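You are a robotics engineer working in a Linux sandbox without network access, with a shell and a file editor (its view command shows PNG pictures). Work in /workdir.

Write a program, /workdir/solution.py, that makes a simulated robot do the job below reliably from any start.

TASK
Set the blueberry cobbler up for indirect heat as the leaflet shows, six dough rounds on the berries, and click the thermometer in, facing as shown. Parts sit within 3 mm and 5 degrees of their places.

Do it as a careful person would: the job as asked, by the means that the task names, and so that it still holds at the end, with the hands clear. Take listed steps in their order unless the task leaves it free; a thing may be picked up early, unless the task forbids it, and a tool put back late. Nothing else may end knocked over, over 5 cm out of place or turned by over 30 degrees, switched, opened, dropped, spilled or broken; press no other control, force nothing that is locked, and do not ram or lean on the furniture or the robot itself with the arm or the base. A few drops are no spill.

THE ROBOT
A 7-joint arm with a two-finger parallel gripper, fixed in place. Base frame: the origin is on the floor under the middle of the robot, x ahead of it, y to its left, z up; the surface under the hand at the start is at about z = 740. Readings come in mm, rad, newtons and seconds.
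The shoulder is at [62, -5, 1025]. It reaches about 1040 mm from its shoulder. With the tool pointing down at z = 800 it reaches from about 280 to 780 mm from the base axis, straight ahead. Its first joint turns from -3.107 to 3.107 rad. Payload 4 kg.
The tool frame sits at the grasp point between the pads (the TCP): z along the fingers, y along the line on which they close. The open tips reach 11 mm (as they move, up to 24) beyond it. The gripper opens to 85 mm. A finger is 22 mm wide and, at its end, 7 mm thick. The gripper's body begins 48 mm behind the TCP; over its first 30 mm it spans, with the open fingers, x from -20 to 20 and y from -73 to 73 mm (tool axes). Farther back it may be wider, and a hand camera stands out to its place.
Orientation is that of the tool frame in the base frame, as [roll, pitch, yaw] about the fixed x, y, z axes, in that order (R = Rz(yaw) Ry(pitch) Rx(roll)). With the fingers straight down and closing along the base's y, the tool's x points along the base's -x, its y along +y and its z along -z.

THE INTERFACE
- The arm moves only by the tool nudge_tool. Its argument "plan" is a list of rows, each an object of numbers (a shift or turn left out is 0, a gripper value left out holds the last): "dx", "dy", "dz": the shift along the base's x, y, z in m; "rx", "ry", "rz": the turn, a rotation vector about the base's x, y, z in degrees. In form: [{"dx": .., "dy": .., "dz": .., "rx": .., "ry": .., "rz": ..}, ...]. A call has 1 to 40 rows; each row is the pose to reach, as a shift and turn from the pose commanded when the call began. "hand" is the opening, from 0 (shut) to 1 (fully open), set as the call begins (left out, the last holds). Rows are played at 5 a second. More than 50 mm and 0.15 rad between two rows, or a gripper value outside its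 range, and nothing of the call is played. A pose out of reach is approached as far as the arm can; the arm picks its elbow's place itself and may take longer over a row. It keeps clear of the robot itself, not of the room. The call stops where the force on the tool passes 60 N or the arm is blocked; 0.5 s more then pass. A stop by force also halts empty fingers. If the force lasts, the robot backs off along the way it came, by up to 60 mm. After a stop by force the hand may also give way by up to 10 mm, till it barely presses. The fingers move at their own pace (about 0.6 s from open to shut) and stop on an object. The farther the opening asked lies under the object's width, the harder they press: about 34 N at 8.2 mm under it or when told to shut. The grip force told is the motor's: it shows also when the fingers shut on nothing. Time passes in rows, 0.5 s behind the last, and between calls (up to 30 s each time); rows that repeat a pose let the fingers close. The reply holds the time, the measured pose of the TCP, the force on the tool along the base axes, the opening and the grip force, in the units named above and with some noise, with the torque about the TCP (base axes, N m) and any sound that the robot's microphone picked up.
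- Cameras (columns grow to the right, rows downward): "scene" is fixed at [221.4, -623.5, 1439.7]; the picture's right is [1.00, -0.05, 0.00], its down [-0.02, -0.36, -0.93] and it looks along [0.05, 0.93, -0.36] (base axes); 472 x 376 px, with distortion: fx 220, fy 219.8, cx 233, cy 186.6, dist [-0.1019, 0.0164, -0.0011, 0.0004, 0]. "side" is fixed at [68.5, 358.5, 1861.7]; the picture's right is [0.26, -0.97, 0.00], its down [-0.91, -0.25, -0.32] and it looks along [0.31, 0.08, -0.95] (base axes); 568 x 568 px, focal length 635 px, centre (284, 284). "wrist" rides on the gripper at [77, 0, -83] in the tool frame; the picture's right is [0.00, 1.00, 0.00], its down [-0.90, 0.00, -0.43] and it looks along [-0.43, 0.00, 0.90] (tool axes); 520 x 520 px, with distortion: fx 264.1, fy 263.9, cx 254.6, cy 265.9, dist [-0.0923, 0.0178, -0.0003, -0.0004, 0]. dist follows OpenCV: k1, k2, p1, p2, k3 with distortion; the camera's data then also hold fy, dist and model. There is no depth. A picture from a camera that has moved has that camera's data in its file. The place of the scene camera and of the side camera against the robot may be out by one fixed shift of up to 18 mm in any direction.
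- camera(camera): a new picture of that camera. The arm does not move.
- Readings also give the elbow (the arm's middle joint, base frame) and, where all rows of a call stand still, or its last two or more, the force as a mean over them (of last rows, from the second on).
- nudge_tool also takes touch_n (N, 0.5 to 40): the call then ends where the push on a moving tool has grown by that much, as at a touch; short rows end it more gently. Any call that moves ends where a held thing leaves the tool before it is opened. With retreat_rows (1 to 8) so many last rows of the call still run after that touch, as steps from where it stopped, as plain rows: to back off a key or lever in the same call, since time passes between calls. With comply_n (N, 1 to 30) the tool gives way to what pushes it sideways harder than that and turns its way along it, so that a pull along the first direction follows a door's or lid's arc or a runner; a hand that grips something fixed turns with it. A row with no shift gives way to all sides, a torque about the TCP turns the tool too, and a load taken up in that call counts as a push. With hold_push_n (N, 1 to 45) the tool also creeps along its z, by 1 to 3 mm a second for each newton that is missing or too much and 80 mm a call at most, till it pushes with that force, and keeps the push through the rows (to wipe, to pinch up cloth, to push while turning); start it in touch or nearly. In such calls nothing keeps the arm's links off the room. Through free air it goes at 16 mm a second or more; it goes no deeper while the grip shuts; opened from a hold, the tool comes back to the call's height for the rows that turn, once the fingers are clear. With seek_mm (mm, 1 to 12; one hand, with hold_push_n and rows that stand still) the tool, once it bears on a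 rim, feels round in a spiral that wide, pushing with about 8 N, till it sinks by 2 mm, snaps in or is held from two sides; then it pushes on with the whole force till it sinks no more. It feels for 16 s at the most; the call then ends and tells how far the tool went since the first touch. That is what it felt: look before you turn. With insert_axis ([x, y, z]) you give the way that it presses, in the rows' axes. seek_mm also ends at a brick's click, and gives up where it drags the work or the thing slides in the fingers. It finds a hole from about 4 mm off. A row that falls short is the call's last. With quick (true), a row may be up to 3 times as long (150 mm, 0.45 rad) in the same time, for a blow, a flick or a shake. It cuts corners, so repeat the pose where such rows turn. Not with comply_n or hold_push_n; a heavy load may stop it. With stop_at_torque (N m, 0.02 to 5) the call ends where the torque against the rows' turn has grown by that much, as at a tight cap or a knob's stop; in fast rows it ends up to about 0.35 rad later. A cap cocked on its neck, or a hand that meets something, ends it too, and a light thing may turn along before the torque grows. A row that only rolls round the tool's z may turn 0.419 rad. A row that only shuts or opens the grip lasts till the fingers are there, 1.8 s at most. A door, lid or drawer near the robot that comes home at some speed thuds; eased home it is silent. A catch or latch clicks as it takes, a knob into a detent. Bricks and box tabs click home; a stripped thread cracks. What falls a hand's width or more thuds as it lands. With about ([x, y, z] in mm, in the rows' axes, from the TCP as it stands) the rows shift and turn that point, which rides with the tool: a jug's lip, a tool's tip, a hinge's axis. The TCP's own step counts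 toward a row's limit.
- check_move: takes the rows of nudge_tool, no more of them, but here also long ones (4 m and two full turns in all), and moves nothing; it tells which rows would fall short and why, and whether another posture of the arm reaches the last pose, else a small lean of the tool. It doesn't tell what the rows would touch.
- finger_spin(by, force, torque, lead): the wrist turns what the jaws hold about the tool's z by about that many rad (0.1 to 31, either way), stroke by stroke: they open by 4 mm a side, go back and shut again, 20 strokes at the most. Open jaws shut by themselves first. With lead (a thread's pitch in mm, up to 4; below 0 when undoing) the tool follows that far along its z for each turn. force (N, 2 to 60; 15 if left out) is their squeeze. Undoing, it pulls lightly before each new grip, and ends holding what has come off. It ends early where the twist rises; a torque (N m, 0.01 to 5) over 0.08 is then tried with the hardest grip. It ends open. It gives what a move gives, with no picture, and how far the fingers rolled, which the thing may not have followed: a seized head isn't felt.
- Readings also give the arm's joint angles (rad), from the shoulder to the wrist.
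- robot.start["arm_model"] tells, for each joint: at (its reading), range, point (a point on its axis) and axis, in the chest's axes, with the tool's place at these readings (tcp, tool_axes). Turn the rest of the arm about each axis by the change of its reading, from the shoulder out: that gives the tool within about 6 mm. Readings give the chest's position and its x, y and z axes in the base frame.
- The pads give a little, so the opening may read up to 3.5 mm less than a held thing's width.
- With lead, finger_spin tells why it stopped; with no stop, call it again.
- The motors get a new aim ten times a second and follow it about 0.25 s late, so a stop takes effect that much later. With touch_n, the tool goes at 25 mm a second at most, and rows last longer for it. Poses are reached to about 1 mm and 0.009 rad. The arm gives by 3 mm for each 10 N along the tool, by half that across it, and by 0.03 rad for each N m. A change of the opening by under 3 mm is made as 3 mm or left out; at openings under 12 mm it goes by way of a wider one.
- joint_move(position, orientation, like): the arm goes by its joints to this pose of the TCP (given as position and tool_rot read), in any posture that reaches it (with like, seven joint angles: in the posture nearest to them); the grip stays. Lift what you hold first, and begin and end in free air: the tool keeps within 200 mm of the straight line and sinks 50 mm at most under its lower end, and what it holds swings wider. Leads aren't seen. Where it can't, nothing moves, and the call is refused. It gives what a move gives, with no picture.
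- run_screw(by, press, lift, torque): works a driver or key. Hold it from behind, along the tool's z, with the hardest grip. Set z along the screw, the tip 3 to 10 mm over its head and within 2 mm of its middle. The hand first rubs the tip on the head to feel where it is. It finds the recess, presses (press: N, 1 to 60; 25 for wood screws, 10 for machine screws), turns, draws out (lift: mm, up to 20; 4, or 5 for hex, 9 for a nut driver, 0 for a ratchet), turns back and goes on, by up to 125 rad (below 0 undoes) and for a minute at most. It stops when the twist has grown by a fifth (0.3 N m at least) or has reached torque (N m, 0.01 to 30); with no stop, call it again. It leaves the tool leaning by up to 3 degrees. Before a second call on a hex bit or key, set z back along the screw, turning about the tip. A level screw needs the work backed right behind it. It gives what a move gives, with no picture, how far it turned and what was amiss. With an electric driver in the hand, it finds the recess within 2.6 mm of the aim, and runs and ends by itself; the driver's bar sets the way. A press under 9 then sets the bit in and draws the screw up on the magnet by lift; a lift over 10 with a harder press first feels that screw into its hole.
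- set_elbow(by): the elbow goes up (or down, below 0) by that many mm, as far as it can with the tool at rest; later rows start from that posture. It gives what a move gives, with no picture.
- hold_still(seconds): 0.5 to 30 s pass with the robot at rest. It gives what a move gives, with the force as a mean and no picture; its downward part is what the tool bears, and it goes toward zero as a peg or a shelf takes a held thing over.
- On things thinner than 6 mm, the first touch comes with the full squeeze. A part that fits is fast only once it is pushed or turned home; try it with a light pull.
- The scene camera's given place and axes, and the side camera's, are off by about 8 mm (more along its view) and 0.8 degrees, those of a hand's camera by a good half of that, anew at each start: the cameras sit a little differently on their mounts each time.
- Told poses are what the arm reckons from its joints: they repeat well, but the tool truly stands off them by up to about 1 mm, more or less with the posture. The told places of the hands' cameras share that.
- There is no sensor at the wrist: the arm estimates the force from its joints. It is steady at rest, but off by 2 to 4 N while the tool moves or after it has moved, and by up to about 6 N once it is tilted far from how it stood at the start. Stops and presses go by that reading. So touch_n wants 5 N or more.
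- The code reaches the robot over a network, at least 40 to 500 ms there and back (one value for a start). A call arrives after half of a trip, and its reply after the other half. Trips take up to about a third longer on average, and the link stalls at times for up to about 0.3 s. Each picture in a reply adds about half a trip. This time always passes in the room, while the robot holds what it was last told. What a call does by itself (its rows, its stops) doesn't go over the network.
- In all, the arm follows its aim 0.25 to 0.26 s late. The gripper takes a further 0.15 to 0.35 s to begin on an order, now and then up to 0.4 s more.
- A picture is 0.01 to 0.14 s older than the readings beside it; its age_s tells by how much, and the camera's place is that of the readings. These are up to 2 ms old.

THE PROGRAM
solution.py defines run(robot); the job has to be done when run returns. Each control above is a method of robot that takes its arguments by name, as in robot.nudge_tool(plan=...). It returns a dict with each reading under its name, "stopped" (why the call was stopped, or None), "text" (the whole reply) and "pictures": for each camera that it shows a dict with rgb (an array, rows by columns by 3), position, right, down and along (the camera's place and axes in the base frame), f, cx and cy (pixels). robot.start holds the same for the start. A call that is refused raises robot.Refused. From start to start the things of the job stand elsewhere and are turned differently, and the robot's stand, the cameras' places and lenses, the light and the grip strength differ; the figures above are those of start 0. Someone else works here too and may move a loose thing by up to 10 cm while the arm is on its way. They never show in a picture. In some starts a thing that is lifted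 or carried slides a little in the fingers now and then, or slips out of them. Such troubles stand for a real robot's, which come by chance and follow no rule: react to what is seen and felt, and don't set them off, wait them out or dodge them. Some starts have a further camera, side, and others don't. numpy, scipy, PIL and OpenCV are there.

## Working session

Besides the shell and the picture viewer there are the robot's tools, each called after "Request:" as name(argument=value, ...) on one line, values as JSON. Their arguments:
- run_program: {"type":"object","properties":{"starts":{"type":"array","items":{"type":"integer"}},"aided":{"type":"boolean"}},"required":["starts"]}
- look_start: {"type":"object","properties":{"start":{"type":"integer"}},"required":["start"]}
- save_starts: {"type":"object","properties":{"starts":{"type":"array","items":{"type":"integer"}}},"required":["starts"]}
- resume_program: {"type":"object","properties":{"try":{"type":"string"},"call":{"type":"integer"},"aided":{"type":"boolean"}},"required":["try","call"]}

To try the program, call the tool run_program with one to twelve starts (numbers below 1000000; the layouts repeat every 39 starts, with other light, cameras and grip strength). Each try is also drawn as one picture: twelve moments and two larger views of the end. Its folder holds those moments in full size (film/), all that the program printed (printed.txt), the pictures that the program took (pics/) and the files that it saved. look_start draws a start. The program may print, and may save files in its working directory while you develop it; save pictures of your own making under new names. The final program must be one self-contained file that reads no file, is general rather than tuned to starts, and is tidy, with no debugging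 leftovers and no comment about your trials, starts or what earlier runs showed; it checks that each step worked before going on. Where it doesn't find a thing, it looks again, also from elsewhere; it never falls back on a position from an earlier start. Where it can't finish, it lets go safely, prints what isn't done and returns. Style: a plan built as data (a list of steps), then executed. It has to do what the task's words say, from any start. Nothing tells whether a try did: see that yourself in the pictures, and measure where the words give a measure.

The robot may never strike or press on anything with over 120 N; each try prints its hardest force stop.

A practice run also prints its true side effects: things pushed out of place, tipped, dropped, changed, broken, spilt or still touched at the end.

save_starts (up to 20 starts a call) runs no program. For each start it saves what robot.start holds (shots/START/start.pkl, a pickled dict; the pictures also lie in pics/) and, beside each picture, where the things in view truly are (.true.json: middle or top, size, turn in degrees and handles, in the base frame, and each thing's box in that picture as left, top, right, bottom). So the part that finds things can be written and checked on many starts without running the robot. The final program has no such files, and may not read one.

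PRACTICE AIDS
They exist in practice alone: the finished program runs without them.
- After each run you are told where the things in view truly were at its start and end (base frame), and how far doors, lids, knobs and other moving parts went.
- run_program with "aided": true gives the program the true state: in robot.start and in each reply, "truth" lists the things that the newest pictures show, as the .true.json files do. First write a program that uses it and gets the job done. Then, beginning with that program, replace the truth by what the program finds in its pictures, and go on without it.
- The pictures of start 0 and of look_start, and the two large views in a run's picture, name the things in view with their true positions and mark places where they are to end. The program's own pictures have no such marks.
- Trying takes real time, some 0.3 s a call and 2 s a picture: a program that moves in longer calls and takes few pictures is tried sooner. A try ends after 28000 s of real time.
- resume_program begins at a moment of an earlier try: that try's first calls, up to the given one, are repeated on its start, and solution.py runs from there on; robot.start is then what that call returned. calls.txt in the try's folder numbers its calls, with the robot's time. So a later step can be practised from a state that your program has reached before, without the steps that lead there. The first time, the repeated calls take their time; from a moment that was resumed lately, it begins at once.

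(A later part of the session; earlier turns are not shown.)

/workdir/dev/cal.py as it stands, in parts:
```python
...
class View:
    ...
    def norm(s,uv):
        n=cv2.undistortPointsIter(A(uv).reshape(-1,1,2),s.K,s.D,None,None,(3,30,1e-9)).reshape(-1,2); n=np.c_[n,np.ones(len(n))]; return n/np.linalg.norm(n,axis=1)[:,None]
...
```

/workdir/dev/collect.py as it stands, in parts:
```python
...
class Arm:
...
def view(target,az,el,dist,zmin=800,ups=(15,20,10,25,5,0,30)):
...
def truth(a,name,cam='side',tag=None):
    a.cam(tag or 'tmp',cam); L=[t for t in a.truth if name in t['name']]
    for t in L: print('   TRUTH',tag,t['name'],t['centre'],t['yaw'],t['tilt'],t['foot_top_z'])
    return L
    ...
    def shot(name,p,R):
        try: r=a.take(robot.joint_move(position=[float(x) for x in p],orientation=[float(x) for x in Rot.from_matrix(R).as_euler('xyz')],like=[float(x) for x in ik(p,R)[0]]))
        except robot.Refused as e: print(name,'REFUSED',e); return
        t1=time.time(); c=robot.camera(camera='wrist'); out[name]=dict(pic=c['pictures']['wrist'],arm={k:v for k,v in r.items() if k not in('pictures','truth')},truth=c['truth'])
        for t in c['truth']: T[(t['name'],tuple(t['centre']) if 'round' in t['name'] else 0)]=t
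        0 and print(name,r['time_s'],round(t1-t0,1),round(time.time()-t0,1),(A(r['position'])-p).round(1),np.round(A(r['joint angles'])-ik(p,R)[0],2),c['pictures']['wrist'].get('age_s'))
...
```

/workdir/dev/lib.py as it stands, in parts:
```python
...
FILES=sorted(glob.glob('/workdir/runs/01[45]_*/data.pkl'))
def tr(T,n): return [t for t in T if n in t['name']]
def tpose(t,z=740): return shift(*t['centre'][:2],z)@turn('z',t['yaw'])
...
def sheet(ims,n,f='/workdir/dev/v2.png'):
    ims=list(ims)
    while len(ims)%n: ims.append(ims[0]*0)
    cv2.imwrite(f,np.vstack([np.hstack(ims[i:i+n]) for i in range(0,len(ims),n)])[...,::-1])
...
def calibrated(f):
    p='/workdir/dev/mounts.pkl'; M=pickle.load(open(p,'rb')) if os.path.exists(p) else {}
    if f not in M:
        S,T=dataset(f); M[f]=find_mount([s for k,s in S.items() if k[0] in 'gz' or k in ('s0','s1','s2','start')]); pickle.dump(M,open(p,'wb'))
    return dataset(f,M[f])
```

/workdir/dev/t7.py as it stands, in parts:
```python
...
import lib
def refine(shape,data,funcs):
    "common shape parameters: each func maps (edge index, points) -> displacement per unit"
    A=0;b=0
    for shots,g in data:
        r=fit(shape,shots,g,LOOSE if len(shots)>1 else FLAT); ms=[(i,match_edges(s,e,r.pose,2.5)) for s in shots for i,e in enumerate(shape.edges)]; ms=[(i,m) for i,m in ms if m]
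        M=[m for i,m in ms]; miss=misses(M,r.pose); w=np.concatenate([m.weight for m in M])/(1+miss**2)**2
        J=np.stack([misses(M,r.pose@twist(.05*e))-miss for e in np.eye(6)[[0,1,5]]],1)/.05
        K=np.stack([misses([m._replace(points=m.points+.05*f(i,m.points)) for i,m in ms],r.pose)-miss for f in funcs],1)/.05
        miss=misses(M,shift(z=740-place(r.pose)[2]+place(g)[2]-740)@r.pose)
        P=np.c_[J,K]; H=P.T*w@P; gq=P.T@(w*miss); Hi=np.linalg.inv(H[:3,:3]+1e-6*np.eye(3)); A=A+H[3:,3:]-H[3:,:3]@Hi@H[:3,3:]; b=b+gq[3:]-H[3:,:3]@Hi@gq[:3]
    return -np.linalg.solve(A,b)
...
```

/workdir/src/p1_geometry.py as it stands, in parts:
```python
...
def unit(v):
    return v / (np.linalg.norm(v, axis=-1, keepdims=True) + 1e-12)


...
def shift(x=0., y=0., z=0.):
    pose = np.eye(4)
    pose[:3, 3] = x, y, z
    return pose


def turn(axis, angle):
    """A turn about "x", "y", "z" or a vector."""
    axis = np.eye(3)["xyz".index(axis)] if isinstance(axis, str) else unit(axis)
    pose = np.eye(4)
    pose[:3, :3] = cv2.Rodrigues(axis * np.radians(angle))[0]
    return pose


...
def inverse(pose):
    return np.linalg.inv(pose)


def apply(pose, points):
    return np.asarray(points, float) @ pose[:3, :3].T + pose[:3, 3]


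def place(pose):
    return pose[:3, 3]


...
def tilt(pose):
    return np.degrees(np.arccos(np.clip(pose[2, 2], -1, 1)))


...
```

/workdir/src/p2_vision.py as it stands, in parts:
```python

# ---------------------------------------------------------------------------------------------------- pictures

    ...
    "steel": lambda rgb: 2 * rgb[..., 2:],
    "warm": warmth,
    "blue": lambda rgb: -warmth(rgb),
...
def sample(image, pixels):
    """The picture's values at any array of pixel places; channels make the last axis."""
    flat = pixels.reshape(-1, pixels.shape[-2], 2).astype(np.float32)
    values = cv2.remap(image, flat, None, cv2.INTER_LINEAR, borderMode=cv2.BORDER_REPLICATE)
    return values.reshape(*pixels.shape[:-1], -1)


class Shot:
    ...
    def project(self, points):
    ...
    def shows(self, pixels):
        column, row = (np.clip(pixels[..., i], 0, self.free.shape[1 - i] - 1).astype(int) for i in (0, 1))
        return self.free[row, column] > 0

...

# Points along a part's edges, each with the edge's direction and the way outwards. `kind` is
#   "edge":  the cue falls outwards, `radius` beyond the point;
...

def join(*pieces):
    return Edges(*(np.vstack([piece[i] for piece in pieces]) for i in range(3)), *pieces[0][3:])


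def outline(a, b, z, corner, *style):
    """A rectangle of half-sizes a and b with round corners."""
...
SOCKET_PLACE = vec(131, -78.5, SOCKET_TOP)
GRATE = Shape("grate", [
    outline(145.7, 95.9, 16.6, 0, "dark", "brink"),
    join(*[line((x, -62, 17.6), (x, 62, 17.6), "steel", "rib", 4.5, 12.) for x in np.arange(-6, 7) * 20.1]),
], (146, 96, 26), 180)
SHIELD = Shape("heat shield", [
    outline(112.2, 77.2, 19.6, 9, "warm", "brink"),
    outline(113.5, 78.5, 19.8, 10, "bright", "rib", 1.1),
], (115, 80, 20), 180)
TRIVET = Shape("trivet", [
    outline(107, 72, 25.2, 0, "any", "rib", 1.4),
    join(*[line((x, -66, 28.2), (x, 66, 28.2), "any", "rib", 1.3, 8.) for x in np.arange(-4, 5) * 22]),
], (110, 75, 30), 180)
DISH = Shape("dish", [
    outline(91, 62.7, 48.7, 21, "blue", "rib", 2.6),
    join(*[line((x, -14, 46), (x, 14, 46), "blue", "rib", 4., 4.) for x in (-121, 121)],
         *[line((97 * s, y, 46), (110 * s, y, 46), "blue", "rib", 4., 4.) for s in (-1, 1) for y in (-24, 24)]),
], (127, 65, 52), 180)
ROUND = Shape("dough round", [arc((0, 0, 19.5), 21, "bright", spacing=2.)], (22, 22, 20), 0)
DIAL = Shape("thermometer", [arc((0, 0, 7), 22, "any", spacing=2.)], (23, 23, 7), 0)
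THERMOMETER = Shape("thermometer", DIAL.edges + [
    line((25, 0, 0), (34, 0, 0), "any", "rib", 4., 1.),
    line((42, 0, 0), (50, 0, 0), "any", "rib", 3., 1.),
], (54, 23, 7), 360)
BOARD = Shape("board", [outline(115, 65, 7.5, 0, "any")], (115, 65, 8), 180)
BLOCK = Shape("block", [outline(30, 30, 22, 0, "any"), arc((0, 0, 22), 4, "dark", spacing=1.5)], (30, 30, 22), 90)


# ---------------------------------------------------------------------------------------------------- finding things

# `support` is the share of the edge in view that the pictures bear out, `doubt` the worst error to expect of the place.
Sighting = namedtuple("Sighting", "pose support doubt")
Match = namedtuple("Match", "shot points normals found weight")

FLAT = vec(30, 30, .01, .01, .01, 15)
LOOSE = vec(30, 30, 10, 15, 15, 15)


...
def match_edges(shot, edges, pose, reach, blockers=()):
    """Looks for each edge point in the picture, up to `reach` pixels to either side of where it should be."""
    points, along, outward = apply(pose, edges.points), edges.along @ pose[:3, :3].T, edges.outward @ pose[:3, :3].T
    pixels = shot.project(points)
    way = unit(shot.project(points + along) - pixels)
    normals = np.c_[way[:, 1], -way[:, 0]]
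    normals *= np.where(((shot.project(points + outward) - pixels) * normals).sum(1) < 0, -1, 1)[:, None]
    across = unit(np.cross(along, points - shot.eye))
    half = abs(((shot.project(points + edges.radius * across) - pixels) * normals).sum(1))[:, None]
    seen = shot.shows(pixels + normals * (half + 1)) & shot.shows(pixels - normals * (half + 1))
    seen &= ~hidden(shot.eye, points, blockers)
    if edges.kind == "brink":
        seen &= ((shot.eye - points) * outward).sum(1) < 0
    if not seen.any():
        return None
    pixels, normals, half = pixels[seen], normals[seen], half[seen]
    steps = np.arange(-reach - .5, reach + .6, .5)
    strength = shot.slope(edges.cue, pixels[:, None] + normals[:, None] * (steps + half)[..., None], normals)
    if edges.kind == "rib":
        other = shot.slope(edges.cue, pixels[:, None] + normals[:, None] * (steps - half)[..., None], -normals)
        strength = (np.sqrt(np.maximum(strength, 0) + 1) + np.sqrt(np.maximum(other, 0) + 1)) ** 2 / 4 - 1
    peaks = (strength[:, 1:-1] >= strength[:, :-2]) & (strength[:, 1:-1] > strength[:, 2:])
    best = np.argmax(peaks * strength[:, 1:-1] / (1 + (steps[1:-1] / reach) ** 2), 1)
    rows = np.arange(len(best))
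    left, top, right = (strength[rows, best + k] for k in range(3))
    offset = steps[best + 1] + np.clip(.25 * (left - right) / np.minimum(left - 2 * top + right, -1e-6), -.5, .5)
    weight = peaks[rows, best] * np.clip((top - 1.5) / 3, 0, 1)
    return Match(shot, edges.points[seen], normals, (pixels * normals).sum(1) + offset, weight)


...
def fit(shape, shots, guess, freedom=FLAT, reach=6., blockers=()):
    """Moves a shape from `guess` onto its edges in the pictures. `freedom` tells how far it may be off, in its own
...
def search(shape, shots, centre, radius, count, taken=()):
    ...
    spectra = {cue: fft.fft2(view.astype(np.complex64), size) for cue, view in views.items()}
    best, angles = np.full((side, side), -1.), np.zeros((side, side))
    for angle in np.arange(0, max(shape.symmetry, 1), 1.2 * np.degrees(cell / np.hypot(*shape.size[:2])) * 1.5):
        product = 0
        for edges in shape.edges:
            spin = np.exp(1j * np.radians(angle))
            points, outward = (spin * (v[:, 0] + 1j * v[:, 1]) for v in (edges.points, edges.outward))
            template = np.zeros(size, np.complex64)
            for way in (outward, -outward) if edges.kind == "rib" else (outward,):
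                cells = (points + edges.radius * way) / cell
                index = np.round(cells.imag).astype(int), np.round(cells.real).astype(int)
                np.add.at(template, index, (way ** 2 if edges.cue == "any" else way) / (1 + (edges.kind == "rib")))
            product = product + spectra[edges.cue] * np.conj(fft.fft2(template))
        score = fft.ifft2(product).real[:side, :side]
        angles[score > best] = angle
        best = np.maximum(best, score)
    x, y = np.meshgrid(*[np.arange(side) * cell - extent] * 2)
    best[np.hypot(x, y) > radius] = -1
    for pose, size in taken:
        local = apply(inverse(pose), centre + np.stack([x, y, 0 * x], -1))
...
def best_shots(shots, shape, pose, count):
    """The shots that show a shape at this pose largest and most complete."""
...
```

View /workdir/dev/v2.png

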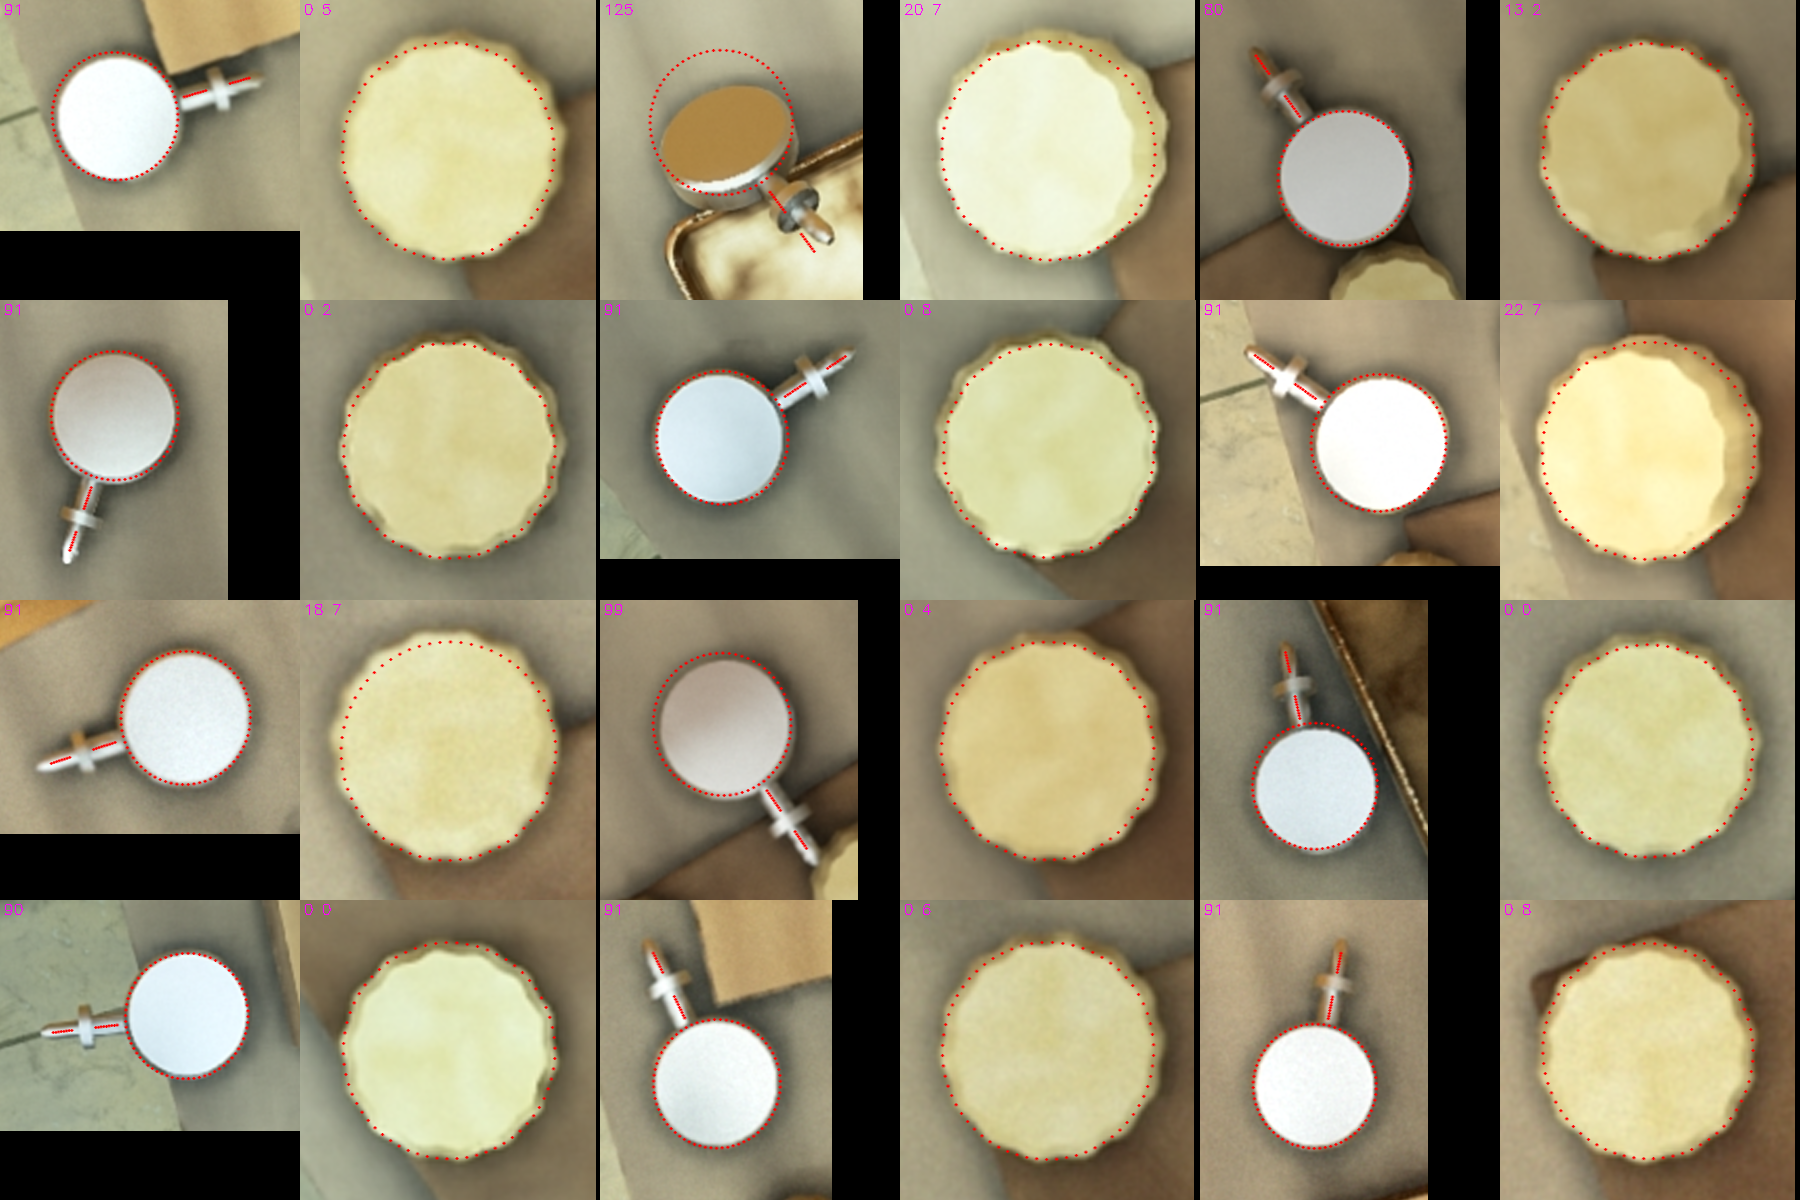

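```bash
cd /workdir; python3 - <<'E'
s=open('src/p2_vision.py').read()
a=s.index("# Points along a part's edges"); b=s.index('def join(')
s=s[:a]+'''# Points along a part's edges, each with the edge's direction and the way outwards, in which the `cue` falls. A `rib`
# of that half-width falls on both sides. The edge is only seen where the line of sight, outwards over upwards, has
# a slope within `view`.
Edges = namedtuple("Edges", "points along outward cue rib view")
Shape = namedtuple("Shape", "name edges size symmetry")
ALWAYS, FROM_INSIDE = (-np.inf, np.inf), (-np.inf, 0)


def line(a, b, cue, rib=0., view=ALWAYS, spacing=6.):
    a, b = vec(*a), vec(*b)
    count = max(2, int(np.linalg.norm(b - a) / spacing))
    along = np.tile(unit(b - a), (count, 1))
    points = a + (b - a) * ((np.arange(count) + .5) / count)[:, None]
    return Edges(points, along, unit(np.cross(along, UP)), cue, rib, view)


def arc(centre, radius, cue, rib=0., view=ALWAYS, span=(0, 360), spacing=2.):
    count = max(2, int(np.radians(span[1] - span[0]) * radius / spacing))
    angle = np.radians(span[0] + (span[1] - span[0]) * (np.arange(count) + .5) / count)
    outward = np.c_[np.cos(angle), np.sin(angle), 0 * angle]
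    return Edges(vec(*centre) + radius * outward, np.cross(UP, outward), outward, cue, rib, view)


'''+s[b:]
a=s.index('GRATE = Shape('); b=s.index('# ------',a)
s=s[:a]+'''GRATE = Shape("grate", [
    outline(145.7, 95.9, 16.6, 0, "dark", 0, FROM_INSIDE),
    join(*[line((x, -62, 17.6), (x, 62, 17.6), "steel", 4.5, spacing=12.) for x in np.arange(-6, 7) * 20.1]),
], (146, 96, 26), 180)
SOCKET = Shape("socket", [arc((0, 0, 0), 10.3, "any", spacing=1.5), arc((0, 0, -2.2), 3.3, "dark", spacing=.8)],
               (11, 11, 0), 0)
SHIELD = Shape("heat shield", [
    outline(112.2, 77.2, 19.6, 9, "warm", 0, FROM_INSIDE),
    outline(113.5, 78.5, 19.8, 10, "bright", 1.1),
], (115, 80, 20), 180)
TRIVET = Shape("trivet", [
    outline(107, 72, 25.2, 0, "any", 1.4),
    join(*[line((x, -66, 28.2), (x, 66, 28.2), "any", 1.3, spacing=8.) for x in np.arange(-4, 5) * 22]),
], (110, 75, 30), 180)
DISH = Shape("dish", [
    outline(91, 62.7, 48.7, 21, "blue", 2.6),
    join(*[line((x, -14, 46), (x, 14, 46), "blue", 4., spacing=4.) for x in (-121, 121)],
         *[line((97 * s, y, 46), (110 * s, y, 46), "blue", 4., spacing=4.) for s in (-1, 1) for y in (-24, 24)]),
], (127, 65, 52), 180)
ROUND = Shape("dough round", [
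    arc((0, 0, 19.8), 20.3, "dough", 0, (-np.inf, -.2)),
    arc((0, 0, 12), 21.7, "dough", 0, (-.2, .12)),
    arc((0, 0, 2), 21, "dough", 0, (.12, np.inf)),
    arc((0, 0, 19.8), 20.3, "bright", 0, (.15, np.inf)),
], (22, 22, 20), 0)
ROUND_FROM_AFAR = ROUND._replace(edges=[arc((0, 0, 19.5), 21, "dough")])
THERMOMETER = Shape("thermometer", [
    arc((0, 0, 7), 21.7, "any"),
    line((26, 0, 0), (34, 0, 0), "any", 4., spacing=1.),
    line((42, 0, 0), (49, 0, 0), "any", 3., spacing=1.),
], (54, 23, 7), 360)
BOARD = Shape("board", [outline(115, 65, 7.5, 0, "warm")], (115, 65, 8), 180)
BLOCK = Shape("block", [outline(30, 30, 22, 0, "any"), arc((0, 0, 22), 4, "dark", spacing=1.5)], (30, 30, 22), 90)


'''+s[b:]
s=s.replace('''    "warm": warmth,''','''    "dough": lambda rgb: rgb @ np.float32([[-.8], [2.1], [-.9]]),
    "warm": warmth,''')
s=s.replace('points + edges.radius * across','points + edges.rib * across')
s=s.replace('''    if edges.kind == "brink":
        seen &= ((shot.eye - points) * outward).sum(1) < 0
''','''    sight = shot.eye - points
    slant = (sight * outward).sum(1) / np.maximum(sight @ pose[:3, 2], 1e-6)
    seen &= (edges.view[0] < slant) & (slant < edges.view[1])
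''')
s=s.replace('if edges.kind == "rib":\n','if edges.rib:\n').replace('if edges.kind == "rib" else','if edges.rib else').replace('edges.radius * way','edges.rib * way').replace('(1 + (edges.kind == "rib"))','(2 if edges.rib else 1)')
open('src/p2_vision.py','w').write(s)
E
cat > dev/t12.py <<'E'
from lib import *
src=open('t7.py').read(); exec(src[src.index('def refine'):src.index('D=[')])
D=[calibrated(f) for f in FILES]
def ortho(s,pose,a,b,k):
    X,Y=np.meshgrid(np.arange(-a,a,1/k),np.arange(b,-b,-1/k)); u=s.project(apply(pose,np.stack([X,Y,0*X],-1))); return sample(s.rgb,u),s.shows(u)[...,None]
acc=0;n=0;K=[];th=0;lf=0;ln=0
for S,T in D:
    g=tpose(tr(T,'baking')[0]); V=[S[f'g{i}'] for i in range(5)]
    for s in V:
        G=fit(GRATE,[s],g).pose; im,w=ortho(s,G@shift(z=26),150,100,6); acc=acc+im*w; n=n+w
    G=fit(GRATE,V,g).pose; r=fit(SOCKET,V,G@shift(*SOCKET_PLACE),vec(5,5,5,.01,.01,.01),4.); r2=fit(SOCKET,V,G@turn('z',180)@shift(*SOCKET_PLACE),vec(1,1,.1,.01,.01,.01),3.); K.append([*place(inverse(G)@r.pose),r.support,r2.support])
    for t in tr(T,'leaflet')[:1]: print(t['size'],t['foot_top_z'],place(inverse(g)@tpose(t)),end=' ')
print(np.array(K).T,np.mean(K,0))
im=np.clip((acc/n-30)*3.2,0,255).astype('u1')
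for x in (-14-119,-14+119): im[::6,int(round((x+150)*6))]=255,0,0
for y in (-84,84): im[int(round((100-y)*6)),::6]=255,0,0
sheet([im],1)
data=[];E=[]
for S,T in D:
    for t in tr(T,'round'):
        g=tpose(t,t['centre'][2]-10); sh=best_shots(S.values(),ROUND,g,4)
        if t['tilt']<2: data.append((sh,g))
        r=fit(ROUND,sh,g@shift(2,2,2),vec(30,30,10,20,20,.01)); E.append([t['tilt'],tilt(r.pose),*(apply(r.pose,(0,0,10))-t['centre']),r.support])
E=np.array(E); print(E[E[:,0]>2].T); print(E[E[:,0]<=2].mean(0),E[E[:,0]<=2].std(0),E[:,5].min())
fs=[lambda i,P,j=j:(i==j)*unit(P*vec(1,1,0)) for j in range(4)]+[lambda i,P,j=j:(i==j)*(UP+0*P) for j in (0,2,3)]
print(refine(ROUND,data,fs))
E
cd dev; python3 t12.py
```

```text
[420.0, 193.0, 265.0] [740.0, 1005.0] [  6.04 227.14   0.  ] [420.0, 193.0, 265.0] [740.0, 1005.0] [-63.18 231.01   0.  ] [420.0, 193.0, 265.0] [740.0, 1005.0] [ 11.72 249.74   0.  ] [420.0, 193.0, 265.0] [740.0, 1005.0] [-17.72 249.53   0.  ] [420.0, 193.0, 265.0] [740.0, 1005.0] [-58.13 236.02   0.  ] [420.0, 193.0, 265.0] [740.0, 1005.0] [-44. 244.   0.] [420.0, 193.0, 265.0] [740.0, 1005.0] [-10.61 243.95   0.  ] [420.0, 193.0, 265.0] [740.0, 1005.0] [-27.52 258.56   0.  ] [420.0, 193.0, 265.0] [740.0, 1005.0] [ -0.08 263.01   0.  ] [420.0, 193.0, 265.0] [740.0, 1005.0] [ 40. 235.   0.] [420.0, 193.0, 265.0] [740.0, 1005.0] [  8.43 253.89   0.  ] [420.0, 193.0, 265.0] [740.0, 1005.0] [  1.32 261.43   0.  ] [[130.77 130.67 131.41 131.12 130.7  131.4  131.33 131.19 130.75 131.35 130.9  130.82]
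 [-77.63 -77.96 -77.8  -77.85 -77.86 -77.89 -78.29 -78.44 -77.91 -78.35 -77.6  -77.77]
 [ 33.37  35.04  33.42  34.17  34.68  33.48  34.34  33.22  34.67  33.72  34.14  34.16]
 [  0.77   0.88   0.83   0.83   0.85   0.79   0.74   0.82   0.83   0.78   0.81   0.78]
 [  0.19   0.32   0.24   0.26   0.25   0.24   0.26   0.22   0.26   0.28   0.22   0.27]] [131.03 -77.95  34.03   0.81   0.25]
[[16.   20.   21.   13.   19.   25.   22.   12.   22.   21.   18.   23.   12.   18.  ]
 [14.75 22.1  21.34 15.58 18.05 27.76 10.64 13.91 25.22 22.89 17.08 11.66 17.6  20.56]
 [ 0.26 -2.47 -2.34 -1.   -0.61 -0.41 -0.94 -0.87  1.14  1.09 -0.48  0.73 -1.04 -0.2 ]
 [-1.14 -0.17  0.07 -0.61  1.03  0.2   0.69  0.82 -1.41 -0.39 -0.96 -1.82  0.03 -0.33]
 [ 0.66  2.17  0.59  1.19  0.16  1.81  0.36  0.66  1.04  0.64  0.56  0.94  0.25  0.32]
 [ 0.72  0.72  0.74  0.78  0.78  0.88  0.56  0.82  0.74  0.85  0.66  0.55  0.69  0.85]]
[ 0.    2.51 -0.53 -0.34  0.81  0.74] [0.   1.07 0.71 0.93 0.73 0.06] 0.5464425645997596
[ 0.39  0.27  0.13 -0.28  0.07  0.85  0.32]
```

View /workdir/dev/v2.png

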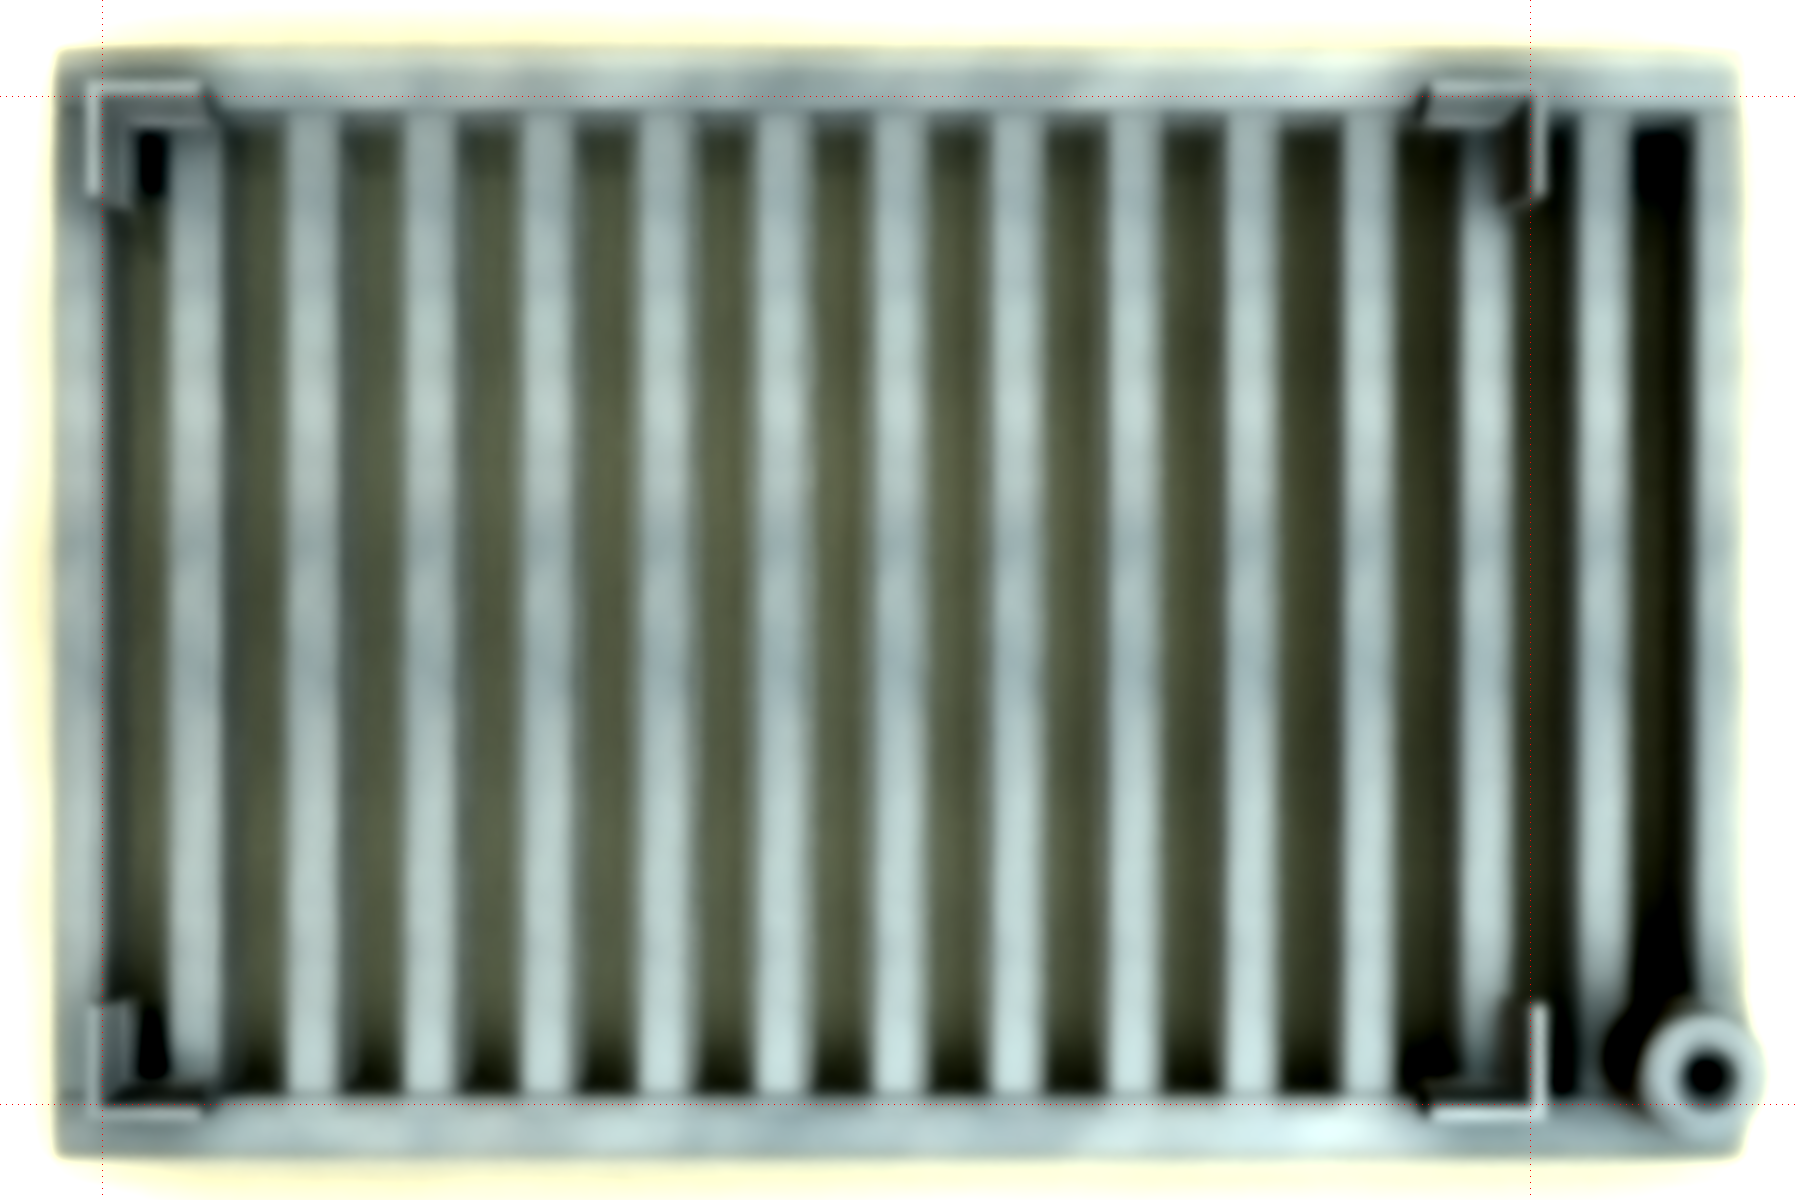

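```bash
cd /workdir; ls; ls src dev; wc -l src/*; cat src/p1_geometry.py
```

```text
dev
pics
runs
shots
solution.py
src
start0
dev:
base.py
cal.pkl
cal.py
collect.py
lib.py
mounts.pkl
ovl.py
rect.py
sheet0.png
sheet12.png
sheet24.png
sheet36.png
survey.py
t1.py
t10.py
t11.py
t12.py
t2.py
t3.py
t4.py
t5.py
t6.py
t7.py
t8.py
t9.py
v.png
v2.png

src:
p1_geometry.py
p2_vision.py
p2z_calib.py
  152 src/p1_geometry.py
  317 src/p2_vision.py
   46 src/p2z_calib.py
  515 total
"""Sets the blueberry cobbler up for indirect heat, as the leaflet shows.

Lengths are in mm and angles in degrees (joint angles in rad). A pose is a 4 x 4 matrix in the base frame.
"""
from collections import namedtuple

import cv2
import numpy as np
from scipy import fft
from scipy.optimize import least_squares
from scipy.spatial.transform import Rotation


# ---------------------------------------------------------------------------------------------------- geometry

def vec(*values):
    return np.array(values, float)


UP = vec(0, 0, 1)


def unit(v):
    return v / (np.linalg.norm(v, axis=-1, keepdims=True) + 1e-12)


def wrap(angle):
    return (angle + 180) % 360 - 180


def heading(v):
    return np.degrees(np.arctan2(v[1], v[0]))


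def shift(x=0., y=0., z=0.):
    pose = np.eye(4)
    pose[:3, 3] = x, y, z
    return pose


def turn(axis, angle):
    """A turn about "x", "y", "z" or a vector."""
    axis = np.eye(3)["xyz".index(axis)] if isinstance(axis, str) else unit(axis)
    pose = np.eye(4)
    pose[:3, :3] = cv2.Rodrigues(axis * np.radians(angle))[0]
    return pose


def twist(step):
    """The pose made of a shift (three values) and a rotation vector in degrees (three more)."""
    pose = shift(*step[:3])
    pose[:3, :3] = cv2.Rodrigues(np.radians(step[3:]))[0]
    return pose


def about(point, pose):
    """The motion `pose`, carried out about `point`."""
    return shift(*point) @ pose @ shift(*-point)


def inverse(pose):
    return np.linalg.inv(pose)


def apply(pose, points):
    return np.asarray(points, float) @ pose[:3, :3].T + pose[:3, 3]


def place(pose):
    return pose[:3, 3]


def yaw(pose):
    return heading(pose[:3, 0])


def tilt(pose):
    return np.degrees(np.arccos(np.clip(pose[2, 2], -1, 1)))


def level(pose):
    return shift(*place(pose)) @ turn("z", yaw(pose))


def rotation_between(a, b):
    """The rotation vector, in degrees about the base's axes, that turns pose a to pose b."""
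    return Rotation.from_matrix(b[:3, :3] @ a[:3, :3].T).as_rotvec(degrees=True)


def gap(a, b):
    """Distance and angle between two poses."""
    return np.linalg.norm(place(a) - place(b)), np.linalg.norm(rotation_between(a, b))


def blend(a, b, share):
    pose = twist(np.r_[0, 0, 0, rotation_between(a, b) * share]) @ a
    pose[:3, 3] = place(a) + (place(b) - place(a)) * share
    return pose


# ---------------------------------------------------------------------------------------------------- the robot

SHOULDER = vec(60, 0, 1024.8)
UPPER_ARM, FOREARM, WRIST_TO_TCP = 420.8, 314.3, 309.5
FULL_OPENING = 85.
CAMERA_TILT = 25.5
CAMERA = shift(77, 0, -83) @ turn("y", -CAMERA_TILT) @ turn("z", 90)


def bearing(point):
    return heading(point - SHOULDER)


def joints_for(tool):
    """The joint angles for a tool pose, with the elbow straight up."""
    w = place(tool) - WRIST_TO_TCP * tool[:3, 2] - SHOULDER
    q1 = np.arctan2(w[1], w[0])
    q4 = np.arccos(np.clip((w @ w - UPPER_ARM ** 2 - FOREARM ** 2) / (2 * UPPER_ARM * FOREARM), -1, 1))
    q2 = np.arctan2(np.hypot(w[0], w[1]), w[2]) - np.arctan2(FOREARM * np.sin(q4), UPPER_ARM + FOREARM * np.cos(q4))
    m = (turn("z", np.degrees(q1)) @ turn("y", np.degrees(q2 + q4))).T @ tool @ turn("z", 180)
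    return vec(q1, q2, 0, q4, -np.arctan2(m[1, 2], m[0, 2]), np.arccos(np.clip(m[2, 2], -1, 1)),
               -np.arctan2(m[2, 1], -m[2, 0]))


def tool_at(joints):
    q = np.degrees(joints)
    return (shift(*SHOULDER) @ turn("z", q[0]) @ turn("y", q[1]) @ shift(z=UPPER_ARM) @ turn("z", -q[2])
            @ turn("y", q[3]) @ shift(z=FOREARM) @ turn("z", -q[4]) @ turn("y", q[5]) @ turn("z", 180 - q[6])
            @ shift(z=WRIST_TO_TCP))


def ease(tool):
    """How far, in rad, the arm stays from the ends of its comfortable range at this pose. Below 0: out of reach."""
    q = joints_for(tool)
    return min(q[3] - .4, 2.45 - q[3], 2.0 - abs(q[4]), q[5] - .2, 1.98 - q[5], 2.8 - abs(q[6]))


def hand(towards, lean=0.):
    """The tool pointing down with its camera on the side `towards`, the fingers leaning that way by `lean`."""
    return turn("z", towards) @ turn("y", -lean) @ turn("x", 180)


def fingertip(opening):
    """How far the fingertips reach beyond the TCP."""
    return 10.3 + 57.15 * (np.sqrt(1 - ((opening / 2 - 5) / 57.15) ** 2) - .755)


def finger_sections(opening):
    """Cross-sections of a finger and its linkage: z, half the width in x, inner y and outer y."""
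    y, z = opening / 2, fingertip(opening)
    return np.array([(z, 11, y, y + 7), (z - 3.6, 11, y, y + 7), (z - 10, 11, y, y + 13.5), (z - 32, 11, y, y + 14),
                     (z - 38, 14, y, y + 17), (z - 56, 14, y - 4, y + 31), (-62, 20, 0, y / 2 + 52), (-78, 20, 0, 45)])
```

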